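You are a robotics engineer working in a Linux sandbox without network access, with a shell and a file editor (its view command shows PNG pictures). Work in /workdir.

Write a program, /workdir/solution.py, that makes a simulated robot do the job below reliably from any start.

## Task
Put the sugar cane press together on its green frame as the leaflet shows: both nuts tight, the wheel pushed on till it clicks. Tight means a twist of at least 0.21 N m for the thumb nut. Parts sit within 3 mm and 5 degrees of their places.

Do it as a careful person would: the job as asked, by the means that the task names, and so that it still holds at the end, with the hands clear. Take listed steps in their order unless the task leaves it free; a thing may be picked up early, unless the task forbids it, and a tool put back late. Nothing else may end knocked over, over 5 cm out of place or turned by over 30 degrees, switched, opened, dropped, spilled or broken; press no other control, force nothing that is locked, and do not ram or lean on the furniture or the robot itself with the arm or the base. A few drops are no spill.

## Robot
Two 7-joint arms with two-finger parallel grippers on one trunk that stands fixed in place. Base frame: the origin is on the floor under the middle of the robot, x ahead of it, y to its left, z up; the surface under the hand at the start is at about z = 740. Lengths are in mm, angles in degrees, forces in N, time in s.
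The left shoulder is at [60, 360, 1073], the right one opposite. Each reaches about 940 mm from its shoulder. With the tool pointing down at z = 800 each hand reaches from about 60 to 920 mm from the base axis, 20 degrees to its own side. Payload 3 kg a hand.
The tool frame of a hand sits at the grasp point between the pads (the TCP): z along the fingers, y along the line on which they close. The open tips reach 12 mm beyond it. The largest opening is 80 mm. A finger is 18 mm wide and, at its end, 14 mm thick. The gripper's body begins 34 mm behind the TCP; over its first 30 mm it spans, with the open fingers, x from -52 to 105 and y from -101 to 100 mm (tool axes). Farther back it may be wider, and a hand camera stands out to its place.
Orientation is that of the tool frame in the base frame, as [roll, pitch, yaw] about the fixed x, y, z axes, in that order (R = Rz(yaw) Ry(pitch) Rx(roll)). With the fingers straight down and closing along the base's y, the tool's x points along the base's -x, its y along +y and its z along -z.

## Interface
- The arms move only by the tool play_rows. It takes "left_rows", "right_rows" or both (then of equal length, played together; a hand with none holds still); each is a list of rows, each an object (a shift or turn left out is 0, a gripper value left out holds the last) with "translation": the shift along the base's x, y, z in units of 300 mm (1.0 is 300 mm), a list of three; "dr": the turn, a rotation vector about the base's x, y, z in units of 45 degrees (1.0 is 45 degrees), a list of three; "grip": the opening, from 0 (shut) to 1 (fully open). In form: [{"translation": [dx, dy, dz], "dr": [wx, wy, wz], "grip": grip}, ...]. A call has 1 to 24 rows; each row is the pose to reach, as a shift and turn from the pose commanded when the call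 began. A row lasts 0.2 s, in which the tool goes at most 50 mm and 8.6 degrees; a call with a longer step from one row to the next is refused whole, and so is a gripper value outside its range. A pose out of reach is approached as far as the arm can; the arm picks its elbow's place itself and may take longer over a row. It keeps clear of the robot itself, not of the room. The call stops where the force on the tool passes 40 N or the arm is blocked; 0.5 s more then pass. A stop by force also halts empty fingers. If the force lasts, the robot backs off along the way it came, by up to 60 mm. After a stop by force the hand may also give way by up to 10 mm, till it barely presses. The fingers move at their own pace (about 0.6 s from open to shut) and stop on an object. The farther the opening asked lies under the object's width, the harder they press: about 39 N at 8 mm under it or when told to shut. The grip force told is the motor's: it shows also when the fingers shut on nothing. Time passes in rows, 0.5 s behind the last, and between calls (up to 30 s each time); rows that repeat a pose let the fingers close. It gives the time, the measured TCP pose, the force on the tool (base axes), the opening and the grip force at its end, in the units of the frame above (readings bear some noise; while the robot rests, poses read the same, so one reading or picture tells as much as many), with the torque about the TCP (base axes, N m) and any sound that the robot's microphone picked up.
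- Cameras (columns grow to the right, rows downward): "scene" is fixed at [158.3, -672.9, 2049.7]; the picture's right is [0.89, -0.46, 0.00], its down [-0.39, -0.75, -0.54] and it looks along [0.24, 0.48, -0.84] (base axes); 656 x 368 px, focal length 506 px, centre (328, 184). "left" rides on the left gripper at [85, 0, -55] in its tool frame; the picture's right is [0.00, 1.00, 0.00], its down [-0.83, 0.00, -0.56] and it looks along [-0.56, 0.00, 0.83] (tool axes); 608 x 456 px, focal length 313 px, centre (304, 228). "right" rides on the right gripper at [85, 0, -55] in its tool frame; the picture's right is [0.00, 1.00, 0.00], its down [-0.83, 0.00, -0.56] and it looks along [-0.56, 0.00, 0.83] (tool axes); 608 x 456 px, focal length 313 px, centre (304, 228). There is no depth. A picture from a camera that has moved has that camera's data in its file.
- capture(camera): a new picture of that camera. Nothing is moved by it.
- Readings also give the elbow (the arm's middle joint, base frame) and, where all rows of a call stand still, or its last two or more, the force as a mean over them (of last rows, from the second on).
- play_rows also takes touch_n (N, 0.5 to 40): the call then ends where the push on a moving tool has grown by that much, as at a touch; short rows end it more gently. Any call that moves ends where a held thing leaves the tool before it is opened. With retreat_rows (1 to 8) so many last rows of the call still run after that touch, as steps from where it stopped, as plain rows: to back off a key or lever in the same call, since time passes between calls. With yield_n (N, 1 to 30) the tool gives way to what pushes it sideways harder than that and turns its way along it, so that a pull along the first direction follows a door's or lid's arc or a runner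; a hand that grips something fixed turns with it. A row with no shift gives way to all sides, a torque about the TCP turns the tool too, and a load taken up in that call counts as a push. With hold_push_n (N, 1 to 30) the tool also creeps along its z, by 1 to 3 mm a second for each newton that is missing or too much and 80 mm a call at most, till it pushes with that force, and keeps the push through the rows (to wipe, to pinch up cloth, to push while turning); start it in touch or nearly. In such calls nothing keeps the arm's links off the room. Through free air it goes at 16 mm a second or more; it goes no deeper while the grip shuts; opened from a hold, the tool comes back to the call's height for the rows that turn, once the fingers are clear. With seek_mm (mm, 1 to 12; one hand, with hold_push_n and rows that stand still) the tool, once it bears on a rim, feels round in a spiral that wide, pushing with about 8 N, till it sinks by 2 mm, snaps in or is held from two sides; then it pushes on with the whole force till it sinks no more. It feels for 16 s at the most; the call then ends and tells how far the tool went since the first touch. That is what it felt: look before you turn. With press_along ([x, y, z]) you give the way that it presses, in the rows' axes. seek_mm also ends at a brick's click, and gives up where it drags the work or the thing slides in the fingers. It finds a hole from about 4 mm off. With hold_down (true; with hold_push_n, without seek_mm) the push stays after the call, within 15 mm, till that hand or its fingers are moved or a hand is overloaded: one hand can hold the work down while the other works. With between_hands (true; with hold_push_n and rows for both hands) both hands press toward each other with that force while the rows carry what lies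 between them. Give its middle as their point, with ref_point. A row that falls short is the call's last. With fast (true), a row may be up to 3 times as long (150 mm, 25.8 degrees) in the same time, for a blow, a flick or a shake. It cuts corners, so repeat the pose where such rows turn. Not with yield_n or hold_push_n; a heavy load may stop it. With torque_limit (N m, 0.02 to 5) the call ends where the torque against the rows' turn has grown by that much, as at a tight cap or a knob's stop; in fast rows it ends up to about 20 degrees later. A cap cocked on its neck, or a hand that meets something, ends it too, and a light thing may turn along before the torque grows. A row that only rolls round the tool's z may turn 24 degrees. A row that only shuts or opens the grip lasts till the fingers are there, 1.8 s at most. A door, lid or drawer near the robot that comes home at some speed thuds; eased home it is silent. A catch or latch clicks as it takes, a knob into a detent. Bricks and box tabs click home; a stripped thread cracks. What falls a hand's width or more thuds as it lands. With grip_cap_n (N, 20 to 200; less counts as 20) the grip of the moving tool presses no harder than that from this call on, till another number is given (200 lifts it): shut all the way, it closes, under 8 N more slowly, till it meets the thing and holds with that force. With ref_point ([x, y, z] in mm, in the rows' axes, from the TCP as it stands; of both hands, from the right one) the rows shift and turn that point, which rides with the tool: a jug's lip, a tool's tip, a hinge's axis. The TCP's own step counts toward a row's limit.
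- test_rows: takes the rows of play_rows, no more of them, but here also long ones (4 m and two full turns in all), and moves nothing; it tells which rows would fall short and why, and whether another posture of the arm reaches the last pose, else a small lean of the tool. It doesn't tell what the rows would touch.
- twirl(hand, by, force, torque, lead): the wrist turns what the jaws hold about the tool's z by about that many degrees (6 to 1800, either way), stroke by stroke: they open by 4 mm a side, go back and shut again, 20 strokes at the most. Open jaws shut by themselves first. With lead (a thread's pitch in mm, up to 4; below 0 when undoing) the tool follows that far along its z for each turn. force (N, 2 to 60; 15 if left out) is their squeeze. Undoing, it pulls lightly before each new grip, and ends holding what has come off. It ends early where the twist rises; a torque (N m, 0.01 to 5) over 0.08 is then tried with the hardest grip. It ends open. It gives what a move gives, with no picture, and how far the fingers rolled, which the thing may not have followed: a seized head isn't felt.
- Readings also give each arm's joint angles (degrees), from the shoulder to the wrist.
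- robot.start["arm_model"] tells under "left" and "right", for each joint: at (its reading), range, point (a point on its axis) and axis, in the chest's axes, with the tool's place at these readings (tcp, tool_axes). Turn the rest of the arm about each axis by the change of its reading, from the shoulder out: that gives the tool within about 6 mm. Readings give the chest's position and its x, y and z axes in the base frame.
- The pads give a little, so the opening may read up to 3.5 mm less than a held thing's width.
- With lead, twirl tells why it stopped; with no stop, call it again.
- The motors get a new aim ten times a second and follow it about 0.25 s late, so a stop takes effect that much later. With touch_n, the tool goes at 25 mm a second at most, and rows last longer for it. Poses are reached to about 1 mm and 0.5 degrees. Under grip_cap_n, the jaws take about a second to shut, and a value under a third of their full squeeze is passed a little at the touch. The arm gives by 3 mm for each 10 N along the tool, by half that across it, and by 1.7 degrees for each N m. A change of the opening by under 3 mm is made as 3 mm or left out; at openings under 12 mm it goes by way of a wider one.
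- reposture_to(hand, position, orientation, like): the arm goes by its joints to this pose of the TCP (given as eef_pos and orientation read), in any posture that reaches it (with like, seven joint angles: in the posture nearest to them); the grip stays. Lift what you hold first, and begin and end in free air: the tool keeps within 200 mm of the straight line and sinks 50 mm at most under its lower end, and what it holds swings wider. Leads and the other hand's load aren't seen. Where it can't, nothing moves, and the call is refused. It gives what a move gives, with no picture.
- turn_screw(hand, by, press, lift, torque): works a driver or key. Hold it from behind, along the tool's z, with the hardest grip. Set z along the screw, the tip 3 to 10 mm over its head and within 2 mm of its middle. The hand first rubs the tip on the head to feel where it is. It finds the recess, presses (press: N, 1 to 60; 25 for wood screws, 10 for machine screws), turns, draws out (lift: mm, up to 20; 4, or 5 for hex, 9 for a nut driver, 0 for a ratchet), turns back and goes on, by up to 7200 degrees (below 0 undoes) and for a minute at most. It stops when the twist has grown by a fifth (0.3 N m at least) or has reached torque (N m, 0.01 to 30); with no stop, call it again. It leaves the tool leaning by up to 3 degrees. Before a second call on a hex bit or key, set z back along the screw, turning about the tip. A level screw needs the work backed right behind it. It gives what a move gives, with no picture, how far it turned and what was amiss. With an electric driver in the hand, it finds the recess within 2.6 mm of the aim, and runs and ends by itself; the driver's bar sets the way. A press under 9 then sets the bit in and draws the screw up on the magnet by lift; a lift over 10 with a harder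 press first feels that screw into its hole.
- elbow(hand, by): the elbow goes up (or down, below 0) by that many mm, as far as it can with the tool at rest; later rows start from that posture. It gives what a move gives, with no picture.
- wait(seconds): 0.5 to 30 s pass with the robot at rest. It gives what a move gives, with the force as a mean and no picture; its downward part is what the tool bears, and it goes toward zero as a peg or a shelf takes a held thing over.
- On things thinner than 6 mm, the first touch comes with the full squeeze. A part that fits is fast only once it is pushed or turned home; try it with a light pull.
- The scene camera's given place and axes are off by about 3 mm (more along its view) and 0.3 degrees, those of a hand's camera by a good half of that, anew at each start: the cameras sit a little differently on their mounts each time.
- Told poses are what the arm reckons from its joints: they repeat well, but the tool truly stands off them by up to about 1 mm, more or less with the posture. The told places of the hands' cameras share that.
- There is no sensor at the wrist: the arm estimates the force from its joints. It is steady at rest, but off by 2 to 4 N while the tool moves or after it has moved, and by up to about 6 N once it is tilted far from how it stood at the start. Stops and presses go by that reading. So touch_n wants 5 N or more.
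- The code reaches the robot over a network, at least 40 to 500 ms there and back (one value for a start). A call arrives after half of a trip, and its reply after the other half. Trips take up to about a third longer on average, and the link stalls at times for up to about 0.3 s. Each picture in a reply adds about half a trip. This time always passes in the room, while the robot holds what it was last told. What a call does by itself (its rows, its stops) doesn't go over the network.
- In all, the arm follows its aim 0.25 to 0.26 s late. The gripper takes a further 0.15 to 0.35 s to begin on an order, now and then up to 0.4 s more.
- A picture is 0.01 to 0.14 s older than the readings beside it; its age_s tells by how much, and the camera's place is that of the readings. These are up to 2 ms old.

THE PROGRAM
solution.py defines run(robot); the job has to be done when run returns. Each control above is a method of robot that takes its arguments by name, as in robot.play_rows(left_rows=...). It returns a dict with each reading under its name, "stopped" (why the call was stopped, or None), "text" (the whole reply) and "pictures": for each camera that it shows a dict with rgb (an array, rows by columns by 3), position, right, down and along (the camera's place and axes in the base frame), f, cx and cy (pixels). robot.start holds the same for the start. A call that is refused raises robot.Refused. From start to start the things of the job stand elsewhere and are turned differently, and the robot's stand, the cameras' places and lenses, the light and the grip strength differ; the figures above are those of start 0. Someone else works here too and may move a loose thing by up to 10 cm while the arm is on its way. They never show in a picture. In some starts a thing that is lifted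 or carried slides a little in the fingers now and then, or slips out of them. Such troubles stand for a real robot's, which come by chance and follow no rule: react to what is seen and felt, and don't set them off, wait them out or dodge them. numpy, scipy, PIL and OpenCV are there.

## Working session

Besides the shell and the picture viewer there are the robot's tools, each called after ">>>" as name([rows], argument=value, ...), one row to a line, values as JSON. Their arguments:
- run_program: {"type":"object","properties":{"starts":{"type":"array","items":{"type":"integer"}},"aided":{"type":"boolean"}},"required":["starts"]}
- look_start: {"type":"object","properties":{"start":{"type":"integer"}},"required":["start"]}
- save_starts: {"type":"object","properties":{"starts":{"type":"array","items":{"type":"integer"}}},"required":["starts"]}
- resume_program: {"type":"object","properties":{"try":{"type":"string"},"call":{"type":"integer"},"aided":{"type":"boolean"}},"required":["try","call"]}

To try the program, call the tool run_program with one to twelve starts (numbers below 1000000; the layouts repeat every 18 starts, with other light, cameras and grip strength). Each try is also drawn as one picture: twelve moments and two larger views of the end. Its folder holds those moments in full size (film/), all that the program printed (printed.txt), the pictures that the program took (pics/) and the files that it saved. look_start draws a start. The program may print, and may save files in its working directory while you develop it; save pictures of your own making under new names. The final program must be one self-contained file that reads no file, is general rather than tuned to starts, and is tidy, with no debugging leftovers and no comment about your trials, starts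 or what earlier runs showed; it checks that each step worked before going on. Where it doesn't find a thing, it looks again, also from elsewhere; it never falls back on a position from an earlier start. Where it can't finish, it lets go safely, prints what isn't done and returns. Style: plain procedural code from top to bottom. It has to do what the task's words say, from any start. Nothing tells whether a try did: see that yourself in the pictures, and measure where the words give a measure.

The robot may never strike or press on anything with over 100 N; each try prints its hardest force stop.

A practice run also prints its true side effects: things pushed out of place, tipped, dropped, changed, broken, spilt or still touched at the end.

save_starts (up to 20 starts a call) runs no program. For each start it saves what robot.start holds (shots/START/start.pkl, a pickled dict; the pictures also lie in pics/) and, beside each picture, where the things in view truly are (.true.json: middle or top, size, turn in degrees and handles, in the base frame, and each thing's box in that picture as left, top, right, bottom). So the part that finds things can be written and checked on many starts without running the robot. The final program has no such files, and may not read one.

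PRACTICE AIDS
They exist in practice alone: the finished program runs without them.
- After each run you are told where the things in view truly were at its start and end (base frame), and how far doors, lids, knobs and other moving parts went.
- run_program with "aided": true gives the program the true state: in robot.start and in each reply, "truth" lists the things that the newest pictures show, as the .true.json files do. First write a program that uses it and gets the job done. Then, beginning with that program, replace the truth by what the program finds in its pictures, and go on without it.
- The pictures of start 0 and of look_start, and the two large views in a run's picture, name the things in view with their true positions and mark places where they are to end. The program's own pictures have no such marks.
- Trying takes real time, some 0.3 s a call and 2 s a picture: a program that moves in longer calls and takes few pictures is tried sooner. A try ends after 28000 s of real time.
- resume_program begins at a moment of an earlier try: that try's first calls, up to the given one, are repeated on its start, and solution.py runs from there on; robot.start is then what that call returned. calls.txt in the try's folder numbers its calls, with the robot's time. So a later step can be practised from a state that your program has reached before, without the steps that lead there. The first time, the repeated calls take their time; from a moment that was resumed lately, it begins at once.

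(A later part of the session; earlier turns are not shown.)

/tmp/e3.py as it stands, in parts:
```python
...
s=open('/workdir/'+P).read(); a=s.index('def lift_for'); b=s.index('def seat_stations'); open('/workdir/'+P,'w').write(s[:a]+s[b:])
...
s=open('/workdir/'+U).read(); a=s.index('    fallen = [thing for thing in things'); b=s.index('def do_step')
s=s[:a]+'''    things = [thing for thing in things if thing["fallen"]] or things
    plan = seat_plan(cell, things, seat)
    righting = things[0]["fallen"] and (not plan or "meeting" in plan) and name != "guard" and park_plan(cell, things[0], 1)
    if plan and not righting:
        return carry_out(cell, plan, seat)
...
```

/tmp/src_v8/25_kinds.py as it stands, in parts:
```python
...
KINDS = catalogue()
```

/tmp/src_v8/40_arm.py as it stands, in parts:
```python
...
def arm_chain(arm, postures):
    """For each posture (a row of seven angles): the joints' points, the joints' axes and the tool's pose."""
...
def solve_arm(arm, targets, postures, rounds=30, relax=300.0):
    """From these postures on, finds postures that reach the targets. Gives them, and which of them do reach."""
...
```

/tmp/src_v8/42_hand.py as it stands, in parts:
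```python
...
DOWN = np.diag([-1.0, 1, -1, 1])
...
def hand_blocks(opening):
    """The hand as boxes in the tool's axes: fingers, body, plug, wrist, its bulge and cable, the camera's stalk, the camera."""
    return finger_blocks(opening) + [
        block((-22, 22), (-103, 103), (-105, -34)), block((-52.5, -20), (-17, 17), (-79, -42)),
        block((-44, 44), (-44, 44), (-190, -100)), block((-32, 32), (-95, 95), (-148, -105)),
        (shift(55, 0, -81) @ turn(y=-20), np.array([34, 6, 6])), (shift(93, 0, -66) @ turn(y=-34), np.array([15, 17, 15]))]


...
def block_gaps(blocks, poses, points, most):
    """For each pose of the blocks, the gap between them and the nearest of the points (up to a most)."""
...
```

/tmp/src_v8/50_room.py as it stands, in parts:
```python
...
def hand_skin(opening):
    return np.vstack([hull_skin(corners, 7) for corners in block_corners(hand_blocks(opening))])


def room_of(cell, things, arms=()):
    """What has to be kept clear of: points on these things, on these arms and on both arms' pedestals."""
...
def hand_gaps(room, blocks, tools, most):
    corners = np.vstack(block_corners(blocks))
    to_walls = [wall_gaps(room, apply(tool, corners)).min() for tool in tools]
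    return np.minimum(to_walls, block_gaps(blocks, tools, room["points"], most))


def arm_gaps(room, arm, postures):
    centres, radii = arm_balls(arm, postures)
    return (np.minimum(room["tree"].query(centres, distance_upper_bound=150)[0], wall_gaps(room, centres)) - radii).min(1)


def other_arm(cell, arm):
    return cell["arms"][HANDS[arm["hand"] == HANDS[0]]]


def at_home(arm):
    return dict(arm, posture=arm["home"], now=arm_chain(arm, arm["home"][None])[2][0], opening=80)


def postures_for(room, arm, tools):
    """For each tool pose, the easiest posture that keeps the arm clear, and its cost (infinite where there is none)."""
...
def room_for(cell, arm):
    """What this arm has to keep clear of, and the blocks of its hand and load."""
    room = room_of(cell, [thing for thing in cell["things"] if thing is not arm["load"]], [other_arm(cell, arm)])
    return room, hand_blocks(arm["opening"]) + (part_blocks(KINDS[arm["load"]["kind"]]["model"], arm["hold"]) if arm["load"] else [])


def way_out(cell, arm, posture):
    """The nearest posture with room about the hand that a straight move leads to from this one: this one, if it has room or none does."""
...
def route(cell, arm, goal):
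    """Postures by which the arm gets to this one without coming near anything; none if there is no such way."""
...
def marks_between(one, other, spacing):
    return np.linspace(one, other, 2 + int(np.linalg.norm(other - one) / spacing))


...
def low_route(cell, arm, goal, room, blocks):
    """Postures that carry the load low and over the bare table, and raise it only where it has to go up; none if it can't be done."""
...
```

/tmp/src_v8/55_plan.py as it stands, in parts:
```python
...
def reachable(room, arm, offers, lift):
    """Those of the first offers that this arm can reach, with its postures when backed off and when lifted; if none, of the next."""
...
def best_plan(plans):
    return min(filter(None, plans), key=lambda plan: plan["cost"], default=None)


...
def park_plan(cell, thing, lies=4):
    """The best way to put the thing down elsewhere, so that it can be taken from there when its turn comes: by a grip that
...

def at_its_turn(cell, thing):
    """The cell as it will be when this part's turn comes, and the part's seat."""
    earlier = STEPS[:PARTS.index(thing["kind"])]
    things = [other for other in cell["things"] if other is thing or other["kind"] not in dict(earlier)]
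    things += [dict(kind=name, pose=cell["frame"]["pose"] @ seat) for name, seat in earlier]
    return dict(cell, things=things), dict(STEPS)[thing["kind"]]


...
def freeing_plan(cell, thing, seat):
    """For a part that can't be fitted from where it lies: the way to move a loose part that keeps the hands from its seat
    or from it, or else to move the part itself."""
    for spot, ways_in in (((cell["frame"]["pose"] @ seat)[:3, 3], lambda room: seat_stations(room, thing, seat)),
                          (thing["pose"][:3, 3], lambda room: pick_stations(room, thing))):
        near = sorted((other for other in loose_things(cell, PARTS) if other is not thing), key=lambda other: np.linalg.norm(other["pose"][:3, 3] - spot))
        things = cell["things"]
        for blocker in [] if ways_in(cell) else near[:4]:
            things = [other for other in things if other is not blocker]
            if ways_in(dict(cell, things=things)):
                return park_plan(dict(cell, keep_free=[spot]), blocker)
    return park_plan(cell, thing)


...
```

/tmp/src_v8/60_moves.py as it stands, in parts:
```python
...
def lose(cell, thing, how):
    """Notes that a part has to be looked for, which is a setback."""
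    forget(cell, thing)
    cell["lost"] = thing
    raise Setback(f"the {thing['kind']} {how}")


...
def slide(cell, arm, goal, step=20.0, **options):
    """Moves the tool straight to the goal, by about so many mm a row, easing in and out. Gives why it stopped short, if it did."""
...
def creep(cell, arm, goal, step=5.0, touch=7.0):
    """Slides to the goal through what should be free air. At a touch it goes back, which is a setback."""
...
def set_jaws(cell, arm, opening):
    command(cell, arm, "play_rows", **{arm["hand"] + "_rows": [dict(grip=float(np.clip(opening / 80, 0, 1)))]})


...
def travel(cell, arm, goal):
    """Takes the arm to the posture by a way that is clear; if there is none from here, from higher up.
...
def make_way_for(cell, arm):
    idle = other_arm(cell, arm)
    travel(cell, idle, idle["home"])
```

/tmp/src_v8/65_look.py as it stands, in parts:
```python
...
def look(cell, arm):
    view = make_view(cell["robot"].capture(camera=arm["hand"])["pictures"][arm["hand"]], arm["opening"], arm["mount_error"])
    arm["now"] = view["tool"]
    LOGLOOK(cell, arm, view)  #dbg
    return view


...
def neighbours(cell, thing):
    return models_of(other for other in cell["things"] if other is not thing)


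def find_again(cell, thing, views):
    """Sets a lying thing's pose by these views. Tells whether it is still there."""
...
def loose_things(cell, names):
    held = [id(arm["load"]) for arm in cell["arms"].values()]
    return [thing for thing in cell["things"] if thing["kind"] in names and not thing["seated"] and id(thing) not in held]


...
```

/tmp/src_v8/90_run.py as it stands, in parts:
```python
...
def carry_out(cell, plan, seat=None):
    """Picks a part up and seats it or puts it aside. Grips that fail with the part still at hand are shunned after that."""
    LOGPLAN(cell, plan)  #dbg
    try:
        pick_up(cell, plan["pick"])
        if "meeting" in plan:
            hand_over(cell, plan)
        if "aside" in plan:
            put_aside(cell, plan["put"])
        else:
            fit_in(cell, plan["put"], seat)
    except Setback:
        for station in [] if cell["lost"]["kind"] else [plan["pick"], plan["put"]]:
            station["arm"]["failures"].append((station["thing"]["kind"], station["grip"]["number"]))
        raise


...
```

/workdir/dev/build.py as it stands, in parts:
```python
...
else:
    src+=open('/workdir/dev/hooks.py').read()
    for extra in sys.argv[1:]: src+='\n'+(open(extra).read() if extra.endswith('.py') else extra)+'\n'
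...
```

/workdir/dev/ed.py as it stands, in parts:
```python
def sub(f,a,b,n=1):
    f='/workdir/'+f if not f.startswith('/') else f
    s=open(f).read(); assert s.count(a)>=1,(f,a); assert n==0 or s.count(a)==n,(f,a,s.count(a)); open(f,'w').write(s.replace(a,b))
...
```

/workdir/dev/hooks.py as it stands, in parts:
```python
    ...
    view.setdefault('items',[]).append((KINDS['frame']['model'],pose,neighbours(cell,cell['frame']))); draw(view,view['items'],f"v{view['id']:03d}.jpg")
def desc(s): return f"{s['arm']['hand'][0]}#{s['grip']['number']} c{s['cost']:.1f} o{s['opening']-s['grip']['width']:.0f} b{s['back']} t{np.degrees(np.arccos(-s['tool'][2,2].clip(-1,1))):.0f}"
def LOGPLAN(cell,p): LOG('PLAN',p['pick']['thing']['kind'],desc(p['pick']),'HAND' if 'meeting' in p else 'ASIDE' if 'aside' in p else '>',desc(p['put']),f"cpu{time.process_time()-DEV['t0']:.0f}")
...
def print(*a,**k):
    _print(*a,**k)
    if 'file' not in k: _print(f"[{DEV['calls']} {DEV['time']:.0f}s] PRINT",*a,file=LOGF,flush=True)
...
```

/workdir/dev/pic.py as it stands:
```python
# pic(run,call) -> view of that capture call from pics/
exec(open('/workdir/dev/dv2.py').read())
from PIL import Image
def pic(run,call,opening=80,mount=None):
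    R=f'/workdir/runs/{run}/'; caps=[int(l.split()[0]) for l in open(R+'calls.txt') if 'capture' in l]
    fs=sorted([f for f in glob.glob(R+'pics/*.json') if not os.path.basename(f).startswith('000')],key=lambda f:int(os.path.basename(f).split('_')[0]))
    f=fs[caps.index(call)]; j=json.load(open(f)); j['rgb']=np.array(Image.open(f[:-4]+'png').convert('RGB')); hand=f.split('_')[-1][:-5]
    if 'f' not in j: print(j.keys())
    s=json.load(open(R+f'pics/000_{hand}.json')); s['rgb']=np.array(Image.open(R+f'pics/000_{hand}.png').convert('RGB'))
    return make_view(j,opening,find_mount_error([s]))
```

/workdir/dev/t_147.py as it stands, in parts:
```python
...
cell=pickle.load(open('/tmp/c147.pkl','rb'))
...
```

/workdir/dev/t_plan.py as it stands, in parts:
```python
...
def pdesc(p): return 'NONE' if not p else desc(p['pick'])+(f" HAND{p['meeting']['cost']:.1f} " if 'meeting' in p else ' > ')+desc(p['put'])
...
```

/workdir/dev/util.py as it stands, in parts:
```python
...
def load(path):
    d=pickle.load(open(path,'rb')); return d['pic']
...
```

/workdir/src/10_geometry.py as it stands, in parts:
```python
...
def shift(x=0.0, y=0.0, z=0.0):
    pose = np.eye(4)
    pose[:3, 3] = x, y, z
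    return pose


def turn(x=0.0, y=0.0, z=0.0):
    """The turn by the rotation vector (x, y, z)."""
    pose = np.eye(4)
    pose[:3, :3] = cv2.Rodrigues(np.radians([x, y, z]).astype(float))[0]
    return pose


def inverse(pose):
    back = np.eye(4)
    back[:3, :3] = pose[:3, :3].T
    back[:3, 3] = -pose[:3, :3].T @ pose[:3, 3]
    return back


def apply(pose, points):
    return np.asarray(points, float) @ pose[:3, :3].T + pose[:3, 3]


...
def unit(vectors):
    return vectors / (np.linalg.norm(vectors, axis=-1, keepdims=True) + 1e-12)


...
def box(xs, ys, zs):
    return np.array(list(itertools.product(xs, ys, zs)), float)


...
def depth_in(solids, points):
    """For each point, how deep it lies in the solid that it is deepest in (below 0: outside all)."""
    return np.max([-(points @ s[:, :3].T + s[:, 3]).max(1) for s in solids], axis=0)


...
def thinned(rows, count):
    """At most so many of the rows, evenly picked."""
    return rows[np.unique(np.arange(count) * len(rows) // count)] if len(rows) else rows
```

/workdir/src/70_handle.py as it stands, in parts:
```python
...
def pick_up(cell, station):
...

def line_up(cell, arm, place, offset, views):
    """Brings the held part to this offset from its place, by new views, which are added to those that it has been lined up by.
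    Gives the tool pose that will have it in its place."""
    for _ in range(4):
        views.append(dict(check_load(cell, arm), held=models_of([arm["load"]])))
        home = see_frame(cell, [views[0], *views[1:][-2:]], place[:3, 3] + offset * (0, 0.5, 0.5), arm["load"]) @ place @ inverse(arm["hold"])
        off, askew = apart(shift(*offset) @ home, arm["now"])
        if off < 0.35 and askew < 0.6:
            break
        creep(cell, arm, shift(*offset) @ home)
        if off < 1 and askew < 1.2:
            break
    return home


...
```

```bash
cd /workdir && cat dev/why.py; cat > /tmp/t3.py <<'E'
__name__='x'
exec(open('/workdir/dev/t_147.py').read())
c=pickle.load(open('/tmp/c147b.pkl','rb')); n=[t for t in c['things'] if t['fallen']][0]
for a in c['arms'].values(): a.update(at_home(a))
later,seat=at_its_turn(c,n); what=KINDS['nylon bearing']
for tag,cc in (('now',c),('later',later)):
    others=[t for t in cc['things'] if t is not n and np.linalg.norm(t['pose'][:2,3]-n['pose'][:2,3])<330]; rooms={f"{t['kind']}{k}":dict(points=apply(t['pose'],KINDS[t['kind']]['model']['skin'])) for k,t in enumerate(others)}
    room=room_of(cc,others); res=[]
    for g in what['grips']+what['spare']:
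        for same in what['alike']:
            for sk in what['skews']:
                T=n['pose']@same@g['pose']@turn(*sk)
                if T[2,2]>.1: continue
                B=hand_blocks(g['openings'][0][0]); gap=hand_gaps(room,B,[T@shift(z=-b) for b in (0,20,50)]+[shift(z=35)@T],10).min()
                res.append((gap,g['number'],sk,T,B))
    res.sort(key=lambda r:-r[0]); print(tag)
    for gap,num,sk,T,B in res[:8]:
        print(round(gap,1),num,sk,'z',T[:3,2].round(2),'x',T[:3,0].round(2),{k:round(float(v),1) for k,r in rooms.items() if (v:=block_gaps(B,[T@shift(z=-b) for b in (0,20,50)]+[shift(z=35)@T],r['points'],10).min())<5},[postures_for(room,a,T[None])[1].round(1) for a in cc['arms'].values()])
E
python /tmp/t3.py
```

```text
exec(open('/workdir/dev/t_plan.py').read().split("if __name__")[0])
def why(cell,t,skews=[np.eye(4)],least=-4):
  what=KINDS[t['kind']]; others=[o for o in cell['things'] if o is not t]; room=room_of(cell,others); rows=[]
  for g in what['grips']+what['spare']*t['fallen']:
   for same in what['alike']:
    for sk in skews:
      tool=t['pose']@sk@same@g['pose']; gaps={}
      if tool[2,2]>.1: continue
      B=hand_blocks(g['openings'][-1][0]); path=[tool@shift(z=-b) for b in (0,20,50)]
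      w=wall_gaps(room,apply(tool,np.vstack(block_corners(B)))).min()
      if w<3: gaps['table']=round(w)
      for o in others:
        gp=block_gaps(B,path,apply(o['pose'],KINDS[o['kind']]['model']['skin']),10).min()
        if gp<3: gaps[o['kind'][:6]]=round(gp)
      if min(gaps.values(),default=9)>least:
        res=[]
        for a in cell['arms'].values():
            seeds=np.array([(0,0,0,110,b,70,r) for b in (0,70,-70) for r in (-130,-45,40)],float)
            q,ok=solve_arm(a,np.repeat(tool[None],len(seeds),0),seeds); ag=arm_gaps(room,a,q)
            res.append(round(ag[ok].max()) if ok.any() else None)
        rows.append((min(min(gaps.values(),default=9),max([r for r in res if r is not None],default=-99)),f"#{g['number']} sk{turn_vector(sk).round()} x{tool[:3,0].round(2)} z{tool[:3,2].round(2)} {gaps} arms{res}"))
  for r in sorted(rows,key=lambda r:-r[0])[:14]: print(r[1])
now
9.7 24 [0. 0. 0.] z [ 0. -0. -1.] x [-0.9  0.4 -0. ] {} [array([inf]), array([inf])]
9.7 31 [0. 0. 0.] z [ 0. -0. -1.] x [-0.9  0.4 -0. ] {} [array([inf]), array([inf])]
8.2 106 [0. 0. 0.] z [ 0.1 -0.1 -1. ] x [-0.9  0.4 -0.2] {} [array([inf]), array([inf])]
8.2 112 [0. 0. 0.] z [ 0.1 -0.1 -1. ] x [-0.9  0.4 -0.2] {} [array([inf]), array([inf])]
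7.7 112 [  0.   0. -10.] z [ 0.1 -0.1 -1. ] x [-1.   0.2 -0.2] {} [array([inf]), array([inf])]
7.7 106 [  0.   0. -10.] z [ 0.1 -0.1 -1. ] x [-1.   0.2 -0.2] {} [array([inf]), array([inf])]
6.6 2 [ 0.  0. 10.] z [ 0.3 -0.1 -1. ] x [-0.8  0.5 -0.3] {} [array([inf]), array([inf])]
6.6 9 [ 0.  0. 10.] z [ 0.3 -0.1 -1. ] x [-0.8  0.5 -0.3] {} [array([inf]), array([inf])]
later
10.0 24 [0. 0. 0.] z [ 0. -0. -1.] x [-0.9  0.4 -0. ] {} [array([inf]), array([inf])]
10.0 24 [  0.   0. -10.] z [ 0. -0. -1.] x [-1.   0.2 -0. ] {} [array([inf]), array([inf])]
10.0 24 [  0.   0. -20.] z [ 0. -0. -1.] x [-1.   0.1 -0. ] {} [array([inf]), array([inf])]
10.0 31 [0. 0. 0.] z [ 0. -0. -1.] x [-0.9  0.4 -0. ] {} [array([inf]), array([inf])]
10.0 31 [  0.   0. -10.] z [ 0. -0. -1.] x [-1.   0.2 -0. ] {} [array([inf]), array([inf])]
10.0 31 [  0.   0. -20.] z [ 0. -0. -1.] x [-1.   0.1 -0. ] {} [array([inf]), array([inf])]
8.1 106 [0. 0. 0.] z [ 0.1 -0.1 -1. ] x [-0.9  0.4 -0.2] {} [array([inf]), array([inf])]
8.1 112 [0. 0. 0.] z [ 0.1 -0.1 -1. ] x [-0.9  0.4 -0.2] {} [array([inf]), array([inf])]
```

```bash
cd /workdir && sed -n 48,143p src/10_geometry.py; wc -l /tmp/rum_base.txt /tmp/rum_new.txt
```

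```text
    return np.linalg.norm(a[:3, 3] - b[:3, 3]), np.linalg.norm(turn_vector(inverse(a) @ b))


def close(pose, wanted):
    off, askew = apart(pose, wanted)
    return off < 3 and askew < 5


def unit(vectors):
    return vectors / (np.linalg.norm(vectors, axis=-1, keepdims=True) + 1e-12)


# ---------------------------------------------------------------- shapes: unions of convex solids

def box(xs, ys, zs):
    return np.array(list(itertools.product(xs, ys, zs)), float)


def lathe(profile, axis=2, at=(0, 0, 0), sides=24):
    """Corner points of a convex turned solid; the profile lists (radius, place along the axis)."""
    angles = np.arange(sides) * 2 * np.pi / sides
    rings = [np.c_[r * np.cos(angles), r * np.sin(angles), np.full(sides, h)] for r, h in profile]
    return np.roll(np.vstack(rings), axis + 1, axis=1) + at


def rounded(half_x, half_y, radius, z):
    """Corner points of a level rectangle with rounded corners."""
    arc = lathe([(radius, z)], sides=16)
    return np.vstack([arc + (sx * (half_x - radius), sy * (half_y - radius), 0) for sx in (1, -1) for sy in (1, -1)])


def rings(profile, axis=2, at=(0, 0, 0), count=20):
    """Edge samples round the inner corners of a turned profile, which has the material on its left."""
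    out, up, rows = lathe([(1, 0)], axis, sides=count), np.eye(3)[axis], []
    normals = [out * dh - up * dr for dr, dh in unit(np.diff(profile, axis=0))]
    for (r, h), before, after in zip(profile[1:], normals, normals[1:]):
        rows.append(np.hstack([out * r + up * h + at, np.cross(up, out), before, after]))
    return np.vstack(rows)


def hole(radius, height, facing=1, **place):
    """Edge samples of a hole's rim on a face."""
    return rings([(radius + 1, height), (radius, height), (radius, height - facing)][::facing], **place)


def planes_of(points):
    planes = ConvexHull(points).equations
    return planes[np.unique(planes.round(4) + 0.0, axis=0, return_index=True)[1]]


def depth_in(solids, points):
    """For each point, how deep it lies in the solid that it is deepest in (below 0: outside all)."""
    return np.max([-(points @ s[:, :3].T + s[:, 3]).max(1) for s in solids], axis=0)


def hull_edges(points, spacing):
    """Samples of a convex solid's edges, as rows of point, tangent and the normals of the two faces."""
    hull = ConvexHull(points)
    normals, rows = hull.equations[:, :3], []
    for i, neighbours in enumerate(hull.neighbors):
        for k, j in enumerate(neighbours):
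            if j > i and normals[i] @ normals[j] < 0.9999:
                a, b = points[np.delete(hull.simplices[i], k)]
                count = max(1, round(np.linalg.norm(b - a) / spacing))
                along = (np.arange(count)[:, None] + 0.5) / count
                rows.append(np.hstack([a + along * (b - a), np.tile(np.r_[unit(b - a), normals[i], normals[j]], (count, 1))]))
    return np.vstack(rows)


def hull_skin(points, spacing):
    """Points spread over a convex solid's faces."""
    patches = []
    for corners in points[ConvexHull(points).simplices]:
        count = int(np.ptp(corners, axis=0).max() / spacing * 1.5) + 1
        u, v = np.triu_indices(count + 1)
        patches.append(np.c_[u, v - u, count - v] / count @ corners)
    skin = np.vstack(patches)
    return skin[np.unique((skin / spacing).round(), axis=0, return_index=True)[1]]


def shape(pieces, spacing, marks=(), bare=()):
    """A thing's model: convex solids, points on their skin, and samples of the edges that a camera can see.
    marks are further edges, bare are further solids whose own edges don't show."""
    solids = [planes_of(p) for p in [*pieces, *bare]]
    edges = np.vstack([np.empty((0, 12))] + [hull_edges(p, spacing) for p in pieces])
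    point, first, second = edges[:, :3], edges[:, 6:9], edges[:, 9:]
    keep = depth_in(solids, point + 0.1 * unit(first + second)) < 0.05
    for face, other in ((first, second), (second, first)):
        onward = point + 0.4 * unit(other - face * (face * other).sum(1, keepdims=True))
        keep &= (depth_in(solids, onward - 0.02 * face) < 0) | (depth_in(solids, onward + 0.02 * face) > 0)
    edges = np.vstack([edges[keep], *marks])
    skin = np.vstack([hull_skin(p, 1.4 * spacing) for p in [*pieces, *bare]])
    skin = skin[depth_in(solids, skin) < 0.1]
    corners = np.vstack([*pieces, *bare])
    corners = corners[ConvexHull(corners).vertices]
    middle = (corners.min(0) + corners.max(0)) / 2
  28 /tmp/rum_base.txt
   8 /tmp/rum_new.txt
  36 total
```

```bash
cd /workdir && python - <<'E'
exec(open('dev/ed.py').read())
sub('src/55_plan.py','''def at_its_turn(cell, thing):''','''def ease_at(cell, room, spot):
    """The share of the ways, upright or reaching out, in which an open hand can come down on this spot."""
    tools = np.array([shift(*spot) @ turn(y=-lean) @ turn(z=yaw) @ DOWN for lean in (0, 30) for yaw in range(0, 360, 30)])
    reached = np.min([postures_for(room, arm, tools)[1] for arm in cell["arms"].values()], axis=0) < np.inf
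    return np.mean(reached & (hand_gaps(room, hand_blocks(50), tools, 5) > 3))


def pushers(height):
    """Poses of the shut hand for pushing a thing of this height along X, its fingertips just over the table and just
    short of the origin: (pose, cost)."""
    fingers, found = hand_skin(0)[hand_skin(0)[:, 2] > -34], []
    for yaw, lean, aside in box(range(0, 360, 90), range(-15, 46, 15), (0, 20, -20, 40, -40)):
        tool = turn(y=-lean) @ turn(x=aside) @ turn(z=yaw) @ DOWN
        x, y, z = apply(tool, fingers).T
        offset = -4 - x[z < z.min() + height].max(), -y[z < z.min() + min(height, 15)].mean(), 3 - z.min()
        found.append((shift(*offset) @ tool, (abs(lean - 15) + abs(aside)) / 30 + (yaw % 180 > 0)))
    return found


def tracks_for(cell, thing, room):
    """The straight ways in which the thing can slide on the table to an easier place: (cost, heading, shift), the best first."""
    model, table = KINDS[thing["kind"]]["model"], cell["table"]
    skin, spot = apply(thing["pose"], thinned(model["skin"], 300)), np.r_[apply(thing["pose"], model["middle"])[:2], table["z"] + 20]
    near = [(other["solids"], inverse(pose)) for other, pose in neighbours(cell, thing)
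            if np.linalg.norm(apply(pose, other["middle"]) - spot) < other["radius"] + model["radius"] + 150]
    ease, tracks = ease_at(cell, room, spot), []
    for heading in range(0, 360, 15):
        for length in range(10, 151, 10):
            way = length * turn(z=heading)[:3, 0]
            at_edge = min((skin + way - (*table["low"], 0))[:, :2].min(), ((*table["high"], 0) - skin - way)[:, :2].min()) < 2 + length / 5
            if at_edge or any(depth_in(solids, apply(back, skin + way)).max() > 1.5 - length / 30 for solids, back in near):
                break
            gain = ease_at(cell, room, spot + way) - ease if length % 30 == 0 else 0
            tracks += [(length / 60 - 10 * gain, heading, way)] if gain > 0.1 else []
    return sorted(tracks, key=lambda track: track[0])


def push_plan(cell, thing):
    """The best way to push a part that lies on the table, and doesn't roll, to where the hands get at it better."""
    model, others = KINDS[thing["kind"]]["model"], [other for other in cell["things"] if other is not thing]
    origin = shift(*apply(thing["pose"], model["middle"])[:2], cell["table"]["z"])
    corners = apply(inverse(origin) @ thing["pose"], model["corners"])
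    if corners[:, 2].min() > 4 or "roller" in thing["kind"]:
        return None
    room, whole, tools, plans = room_of(cell, others), room_of(cell, cell["things"]), pushers(corners[:, 2].max()), []
    for cost, heading, way in tracks_for(cell, thing, room):
        behind, offers = origin @ turn(z=heading) @ shift(x=(corners @ unit(way)).min()), []
        for tool, more in ((behind @ tool, more) for tool, more in tools):
            gap = hand_gaps(whole, hand_blocks(0), [tool @ shift(z=-back) for back in (0, 20, 50)], 3).min()
            if gap > 1:
                gap = min(gap, hand_gaps(room, hand_blocks(0), [shift(*mark) @ tool for mark in marks_between(0 * way, way, 15)], 3).min())
            offers += [dict(thing=thing, grip=dict(number=-1 - heading), tool=tool, back=50, cost=cost + more + 4 / gap)] if gap > 1 else []
        plans += [dict(pick=station, put=station, push=way, cost=station["cost"]) for arm in cell["arms"].values()
                  for station in reachable(room_of(cell, others, [at_home(other_arm(cell, arm))]), arm, offers, way)]
        if len({plan["pick"]["grip"]["number"] for plan in plans}) > 2:
            break
    return best_plan(plans)


def at_its_turn(cell, thing):''')
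sub('src/55_plan.py','''                return park_plan(dict(cell, keep_free=[spot]), blocker)
    return park_plan(cell, thing)
''','''                return park_plan(dict(cell, keep_free=[spot]), blocker) or push_plan(cell, blocker) or push_plan(cell, thing)
    return park_plan(cell, thing) or push_plan(cell, thing)
''')
sub('src/70_handle.py','''def line_up(cell''','''def push_aside(cell, station, way):
    """Pushes a part along the table with the shut fingers. It has to be looked for after that."""
    arm, thing = station["arm"], station["thing"]
    planned = thing["pose"]
    make_way_for(cell, arm)
    set_jaws(cell, arm, 0)
    travel(cell, arm, station["backed"])
    if not find_again(cell, thing, [look(cell, arm)]):
        lose(cell, thing, "is not where it was")
    begin = shift(*(thing["pose"] - planned)[:2, 3]) @ station["tool"]
    creep(cell, arm, begin)
    slide(cell, arm, shift(*way) @ begin, 5, touch_n=7)
    thing["pose"] = shift(*(arm["now"] - begin)[:2, 3]) @ thing["pose"]
    slide(cell, arm, shift(*-6 * unit(way)) @ arm["now"], 3, touch_n=7)
    slide(cell, arm, arm["now"] @ shift(z=-50), 5, touch_n=7)
    cell["fallen"].add(thing["kind"])
    lose(cell, thing, "had to be pushed to a better place")


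def line_up(cell''')
sub('src/90_run.py','''    try:
        pick_up(cell, plan["pick"])
''','''    try:
        if "push" in plan:
            return push_aside(cell, plan["pick"], plan["push"])
        pick_up(cell, plan["pick"])
''')
sub('dev/hooks.py',"""def desc(s): return f""","""def desc(s): return f"{s['arm']['hand'][0]} push{-1-s['grip']['number']} c{s['cost']:.1f} z{s['tool'][:3,2]}" if s['grip']['number']<0 else f""")
E
cat > /tmp/t2.py <<'E'
__name__='x'
exec(open('/workdir/dev/t_147.py').read())
c=pickle.load(open('/tmp/c147b.pkl','rb')); n=[t for t in c['things'] if t['fallen']][0]; T=pickle.load(open('/tmp/true147.pkl','rb'))
for a in c['arms'].values(): a.update(at_home(a))
later,seat=at_its_turn(c,n)
for o in later['things']: o.setdefault('seated',True); o.setdefault('fallen',False)
for tag,cc in (('now',c),('later',later)):
    t0=time.time(); room=room_of(cc,[o for o in cc['things'] if o is not n]); tr=tracks_for(cc,n,room); print([(round(float(a),1),h,round(np.linalg.norm(w))) for a,h,w in tr],f'{time.time()-t0:.0f}s')
    p=push_plan(cc,n); print(tag,pdesc(p),p and (p['push'],p['pick']['tool'][:3].round(2)),f'{time.time()-t0:.0f}s',flush=True)
E
python /tmp/t2.py
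```

```text
[(0.8, 255, 120), (1.2, 255, 150)] 4s
now NONE None 10s
[(-2.1, 255, 150), (-0.1, 255, 120), (0.2, 120, 90)] 7s
later NONE None 16s
```

```bash
cd /workdir && cat > /tmp/t4.py <<'E'
__name__='x'
exec(open('/workdir/dev/t_147.py').read())
c=pickle.load(open('/tmp/c147b.pkl','rb')); n=[t for t in c['things'] if t['fallen']][0]
for a in c['arms'].values(): a.update(at_home(a))
cell,seat=at_its_turn(c,n); thing=n
model, others = KINDS[thing["kind"]]["model"], [other for other in cell["things"] if other is not thing]
origin = shift(*apply(thing["pose"], model["middle"])[:2], cell["table"]["z"])
corners = apply(inverse(origin) @ thing["pose"], model["corners"])
room, whole, tools = room_of(cell, others), room_of(cell, cell["things"]), pushers(corners[:, 2].max())
P=box(range(0, 360, 90), range(-15, 46, 15), (0, 20, -20, 40, -40))
seeds=np.array([(0,0,0,110,b,70,r) for b in (0,70,-70) for r in (-130,-45,40)],float)
for heading,L in ((255,120),(120,90),(105,90)):
    way=L*turn(z=heading)[:3,0]; behind=origin @ turn(z=heading) @ shift(x=(corners @ unit(way)).min()); print(heading)
    for p,(tool,more) in zip(P,tools):
        tool=behind@tool; g1=hand_gaps(whole, hand_blocks(0), [tool @ shift(z=-back) for back in (0, 20, 50)], 3).min(); g2=hand_gaps(room, hand_blocks(0), [shift(*mark) @ tool for mark in marks_between(0 * way, way, 15)], 3).min()
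        if min(g1,g2)>-3:
            res=[]
            for a in cell['arms'].values():
              for T in (tool,shift(*way)@tool):
                q,ok=solve_arm(a,np.repeat(T[None],len(seeds),0),seeds); ag=arm_gaps(room,a,q); res.append(round(ag[ok].max()) if ok.any() else None)
            if any(r is not None for r in res[::2]): print(' ',p,round(g1,1),round(g2,1),res)
E
python /tmp/t4.py
```

```text
255
  [270.   0.  20.] -2.8 -2.8 [-39, None, None, -21]
120
105
  [270.  30. -20.] 0.7 -2.6 [None, None, 14, -42]
```

```bash
cd /workdir && cat > /tmp/t5.py <<'E'
__name__='x'
exec(open('/workdir/dev/t_147.py').read())
c=pickle.load(open('/tmp/c147b.pkl','rb')); n=[t for t in c['things'] if t['fallen']][0]
for a in c['arms'].values(): a.update(at_home(a))
cell,seat=at_its_turn(c,n); thing=n
others = [other for other in cell["things"] if other is not thing]; room=room_of(cell,others)
print([(t['kind'],t['pose'][:2,3].round()) for t in others])
for spot in ((828,30,757),(824,-26,757),(826,2,780),(815,-90,757)):
  print(spot)
  P=np.array([(d,l,y) for d in range(0,360,20) for l in (15,30,45,60,70) for y in range(0,360,20)])
  T=np.array([shift(*spot)@turn(z=d)@turn(y=-l)@turn(z=y)@DOWN for d,l,y in P]); g=hand_gaps(room,hand_blocks(0),T,5); P,T=P[g>1],T[g>1]
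  for a in cell['arms'].values():
    ok=postures_for(room,a,T)[1]<np.inf
    import collections; D=collections.defaultdict(list)
    for d,l,y in P[ok]: D[int(d),int(l)].append(int(y))
    print(' ',a['hand'],dict(D))
E
python /tmp/t5.py; wc -l /tmp/rum_base.txt /tmp/rum_new.txt
```

```text
[('frame', array([664.,  39.])), ('leaflet', array([962., 143.])), ('wheel', array([ 630., -207.])), ('guard', array([ 880., -385.])), ('top plate', array([ 471., -306.])), ('stand', array([ 752., -292.])), ('rest', array([692., 354.])), ('nut', array([509., 125.])), ('nylon bearing', array([753., -80.])), ('nut', array([ 488., -113.])), ('pan', array([628.,  39.])), ('strainer', array([628.,  39.])), ('plain roller', array([664.,  39.])), ('bronze bearing', array([664., 102.])), ('bronze bearing', array([664., -24.])), ('drive roller', array([664.,  39.]))]
(828, 30, 757)
  left {}
  right {}
(824, -26, 757)
  left {}
  right {}
(826, 2, 780)
  left {}
  right {(80, 30): [280, 300]}
(815, -90, 757)
  left {}
  right {(0, 30): [0], (20, 15): [200], (40, 15): [0, 20, 180, 340], (40, 30): [0, 180], (60, 15): [0, 20, 160, 340], (60, 30): [0, 180], (80, 15): [0, 20, 180, 200, 340], (80, 30): [0, 180], (80, 45): [180], (100, 15): [0, 160, 180, 340], (100, 30): [0, 180]}
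  31 /tmp/rum_base.txt
  12 /tmp/rum_new.txt
  43 total
```

```bash
cd /workdir && cat > /tmp/t6.py <<'E'
__name__='x'
exec(open('/workdir/dev/t_147.py').read())
nut=min(loose_things(cell,['nut']),key=lambda t:np.linalg.norm(t['pose'][:2,3]-(713,157))); nut['pose']=shift(488,-113,740)
t=min(loose_things(cell,['nylon bearing']),key=lambda t:np.linalg.norm(t['pose'][:2,3]-(778,-21)))
p=park_plan(cell,t); print(pdesc(p),p['put']['place'][:3,3])
arm=p['pick']['arm']; q0=p['pick']['lifted']; g=p['pick']['grip']
arm.update(posture=q0,now=arm_chain(arm,q0[None])[2][0],load=t,hold=inverse(g['pose']),opening=g['width'])
room,blocks=room_for(cell,arm); print('gap',hand_gaps(room,blocks,[arm['now']],30))
w=way_out(cell,arm,q0); print(w is q0)
print('low',len(low_route(cell,arm,p['put']['lifted'],room,blocks)))
for q in [q0]+route(cell,arm,p['put']['lifted']):
    T=arm_chain(arm,q[None])[2][0]; print(q.round(),(T@arm['hold'])[:3,3].round(),T[:3,2].round(2),T[:3,0].round(2),hand_gaps(room,blocks,[T],30))
E
python /tmp/t6.py
```

```text
r#8 c7.6 t30 > r#8 c7.2 t30 [ 879.2 -155.2  739.7]
gap [15.2]
True
low 7
[  15.   67.    8.   55.   27.   59. -120.] [780. -21. 775.] [-0.1  0.5 -0.9] [ 0.5 -0.7 -0.5] [15.2]
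[  15.   61.    8.   58.   26.   61. -118.] [780. -21. 827.] [-0.1  0.5 -0.9] [ 0.5 -0.7 -0.5] [23.1]
[   9.   56.    8.   69.   30.   49. -104.] [ 813. -103.  827.] [ 0.1  0.5 -0.9] [ 0.1 -0.8 -0.5] [27.2]
[  4.  55.   7.  72.  32.  40. -87.] [ 846. -184.  826.] [ 0.2  0.5 -0.9] [-0.3 -0.8 -0.5] [30.]
[  3.  57.   3.  70.  32.  34. -65.] [ 879. -265.  825.] [ 0.3  0.3 -0.9] [-0.6 -0.6 -0.5] [30.]
[  2.  63.   4.  66.  31.  31. -66.] [ 879. -265.  775.] [ 0.3  0.3 -0.9] [-0.6 -0.6 -0.5] [19.8]
[  6.  64.   4.  64.  29.  30. -60.] [ 879. -210.  775.] [ 0.3  0.3 -0.9] [-0.6 -0.6 -0.5] [23.4]
[ 11.  67.   3.  60.  27.  30. -54.] [ 879. -155.  775.] [ 0.3  0.3 -0.9] [-0.6 -0.6 -0.5] [30.]
```

```bash
cd /workdir; ps aux | grep t_rum2 | grep -v grep | wc -l; join <(awk '{$2="";print}' /tmp/rum_base.txt | sort) <(sed 's/ .*|//' /tmp/rum_new.txt | sort) | cut -c1-120; wc -l /tmp/rum_base.txt /tmp/rum_new.txt
```

```text
0
019_40/r037 4 | 2mm 1/0 m0.72 6s 1mm 2/0 m0.69 13s
019_40/r376 4 | 1mm 0/0 m0.73 6s 1mm 1/0 m0.70 13s
020_37/r055 4 | 414mm 138/0 m0.42 45s 411mm 137/0 m0.43 81s
020_38/r061 4 | 1mm 0/161 m0.64 11s 1mm 0/161 m0.72 22s
020_38/r227 4 | 1mm 2/90 m0.57 29s 1mm 1/90 m0.58 50s
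020_39/r082 4 | 13mm 13/15 m0.60 12s 14mm 150/15 m0.60 14s
020_41/r068 4 | 6mm 135/156 m0.57 65s 4mm 2/156 m0.50 74s
021_50/r342 4 | 1mm 0/97 m0.66 31s 1mm 0/97 m0.66 32s
021_51/r274 4 | NONE 52s NONE 48s
021_51/r283 8 | 1mm 0/90 m0.79 27s 1mm 0/90 m0.63 29s
021_51/r354 4 | 0mm 0/90 m0.72 29s 0mm 1/90 m0.70 32s
021_51/r415 4 | 1mm 0/90 m0.73 29s 1mm 0/90 m0.73 42s
021_51/r458 4 | 1mm 0/84 m0.77 33s 1mm 0/84 m0.77 44s
022_41/r298 2 | 1mm 1/90 m0.79 20s 1mm 1/90 m0.78 21s
023_51/r273 4 | 0mm 0/90 m0.77 32s 0mm 1/90 m0.76 41s
023_56/r084 4 | 2mm 0/3 m0.74 7s 2mm 174/3 m0.64 9s
023_56/r162 4 | 2mm 5/99 m0.53 21s 2mm 6/99 m0.53 25s
023_56/r171 8 | 2mm 4/99 m0.51 37s 2mm 4/99 m0.53 28s
023_70/r043 3 | 1mm 1/90 m0.74 52s 1mm 1/90 m0.74 33s
023_71/r034 4 | 2mm 0/90 m0.71 54s 2mm 0/90 m0.66 35s
024_56/r394 4 | 2mm 0/90 m0.60 20s 2mm 0/90 m0.62 8s
024_56/r417 4 | 6mm 65/90 m0.39 17s 6mm 4/90 m0.37 14s
024_56/r427 8 | 6mm 65/90 m0.39 12s 6mm 9/90 m0.38 16s
024_56/r443 4 | 1mm 1/90 m0.66 5s 1mm 1/90 m0.68 7s
024_70/r048 3 | 1mm 0/90 m0.70 29s 1mm 0/90 m0.69 31s
024_70/r057 7 | 1mm 0/90 m0.70 40s 1mm 0/90 m0.69 30s
024_70/r332 3 | 1mm 0/90 m0.67 29s 2mm 0/90 m0.66 30s
024_70/r342 7 | 1mm 0/90 m0.67 30s 2mm 0/90 m0.66 32s
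024_70/r349 3 | 1mm 0/90 m0.67 30s 1mm 0/90 m0.67 31s
024_71/r293 4 | 1mm 0/90 m0.55 66s 3mm 0/90 m0.56 57s
024_71/r301 4 | 1mm 1/90 m0.57 53s 1mm 2/90 m0.59 41s
024_71/r358 4 | 2mm 1/90 m0.50 45s 2mm 1/90 m0.52 41s
024_71/r411 4 | 1mm 2/90 m0.56 50s 1mm 1/90 m0.57 43s
024_72/r040 4 | 2mm 1/90 m0.67 30s 1mm 0/90 m0.65 29s
026_71/r340 3 | 1mm 1/90 m0.66 29s 1mm 1/90 m0.66 30s
026_83/r145 4 | 2mm 0/90 m0.55 27s 2mm 0/90 m0.57 28s
026_84/r513 4 | 3mm 0/71 m0.68 122s 3mm 0/71 m0.62 125s
028_104/r117 4 | 2mm 5/76 m0.48 22s 2mm 0/76 m0.43 25s
028_104/r127 8 | 3mm 5/76 m0.46 22s 2mm 1/76 m0.42 26s
028_104/r415 4 | 2mm 6/0 m0.65 6s 1mm 7/0 m0.62 8s
028_109/r396 p 4 | 1mm 0/0 m0.78 14s 1mm 0/0 m0.78 16s
028_109/r501 4 | 2mm 0/0 m0.82 16s 3mm 0/0 m0.81 16s
028_112/r092 4 | 2mm 1/24 m0.72 11s 2mm 1/24 m0.58 13s
028_112/r147 4 | 2mm 6/99 m0.62 12s 2mm 1/99 m0.56 14s
028_112/r290 4 | 2mm 1/0 m0.88 16s 2mm 2/0 m0.74 21s
028_112/r307 4 | 2mm 1/0 m0.72 19s 2mm 1/0 m0.72 24s
028_112/r330 4 | 1mm 1/0 m0.83 32s 1mm 2/0 m0.71 31s
028_112/r382 4 | 1mm 1/90 m0.59 42s 2mm 1/90 m0.60 48s
028_112/r486 4 | 1mm 0/90 m0.77 31s 1mm 0/90 m0.77 35s
028_112/r549 p 4 | 1mm 0/0 m0.69 12s 2mm 1/0 m0.66 14s
028_112/r599 4 | 2mm 1/0 m0.89 6s 1mm 3/0 m0.74 8s
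028_112/r677 4 | 1mm 0/0 m0.79 17s 1mm 0/0 m0.78 21s
028_113/r140 4 | 3mm 2/90 m0.60 20s 2mm 0/90 m0.59 25s
028_113/r192 4 | 3mm 2/0 m0.54 30s 2mm 2/0 m0.53 36s
028_113/r260 4 | 2mm 3/0 m0.58 26s 2mm 2/0 m0.56 30s
028_113/r341 4 | 188mm 1/0 m0.55 42s 188mm 1/0 m0.55 49s
028_113/r382 4 | 1mm 180/180 m0.57 71s 1mm 180/180 m0.56 71s
028_113/r430 4 | 3mm 2/0 m0.71 20s 2mm 2/0 m0.66 22s
028_113/r500 4 | 3mm 1/106 m0.69 32s 2mm 1/106 m0.65 33s
028_115/r205 4 | 2mm 1/90 m0.53 31s 1mm 0/90 m0.54 32s
028_115/r353 4 | 2mm 0/90 m0.61 31s 2mm 2/90 m0.57 35s
028_115/r438 4 | 2mm 3/0 m0.76 28s 1mm 1/0 m0.67 29s
028_115/r571 4 | 2mm 1/0 m0.84 6s 2mm 1/0 m0.83 8s
028_115/r617 4 | 1mm 2/0 m0.78 6s 1mm 1/0 m0.73 8s
028_119/r186 4 | 2mm 4/90 m0.53 28s 3mm 0/90 m0.53 32s
028_119/r520 4 | 2mm 0/0 m0.78 16s 2mm 0/0 m0.74 19s
029_121/r027 4 | 3mm 1/0 m0.74 10s 3mm 1/0 m0.73 14s
029_122/r029 4 | 1mm 2/0 m0.71 11s 2mm 1/0 m0.69 16s
031_127/r172 4 | 2mm 177/180 m0.63 5s 1mm 173/180 m0.61 8s
031_127/r188 4 | 2mm 178/180 m0.63 5s 2mm 178/180 m0.60 7s
034_147/r092 4 | 4mm 15/0 m0.54 57s 2mm 178/0 m0.58 57s
034_147/r216 4 | 1mm 4/90 m0.52 32s 1mm 4/90 m0.53 36s
034_147/r401 4 | 2mm 2/90 m0.48 45s 2mm 2/90 m0.46 47s
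034_147/r410 8 | 2mm 3/90 m0.47 47s 2mm 0/90 m0.52 51s
034_147/r468 4 | 1mm 3/0 m0.64 14s 1mm 2/0 m0.63 17s
034_147/r573 p 4 | 1mm 1/0 m0.60 68s 1mm 2/0 m0.57 72s
034_147/r640 4 | 1mm 174/180 m0.49 11s 1mm 2/180 m0.51 14s
034_147/r649 8 | 1mm 174/180 m0.49 12s 1mm 2/180 m0.53 17s
034_149/r176 4 | 2mm 1/90 m0.61 10s 2mm 0/90 m0.62 15s
034_149/r197 4 | 2mm 1/90 m0.56 27s 2mm 1/90 m0.58 33s
034_149/r224 4 | 2mm 0/90 m0.55 24s 2mm 1/90 m0.52 32s
034_149/r241 4 | 2mm 1/90 m0.63 10s 2mm 2/90 m0.62 14s
  82 /tmp/rum_base.txt
  82 /tmp/rum_new.txt
 164 total
```

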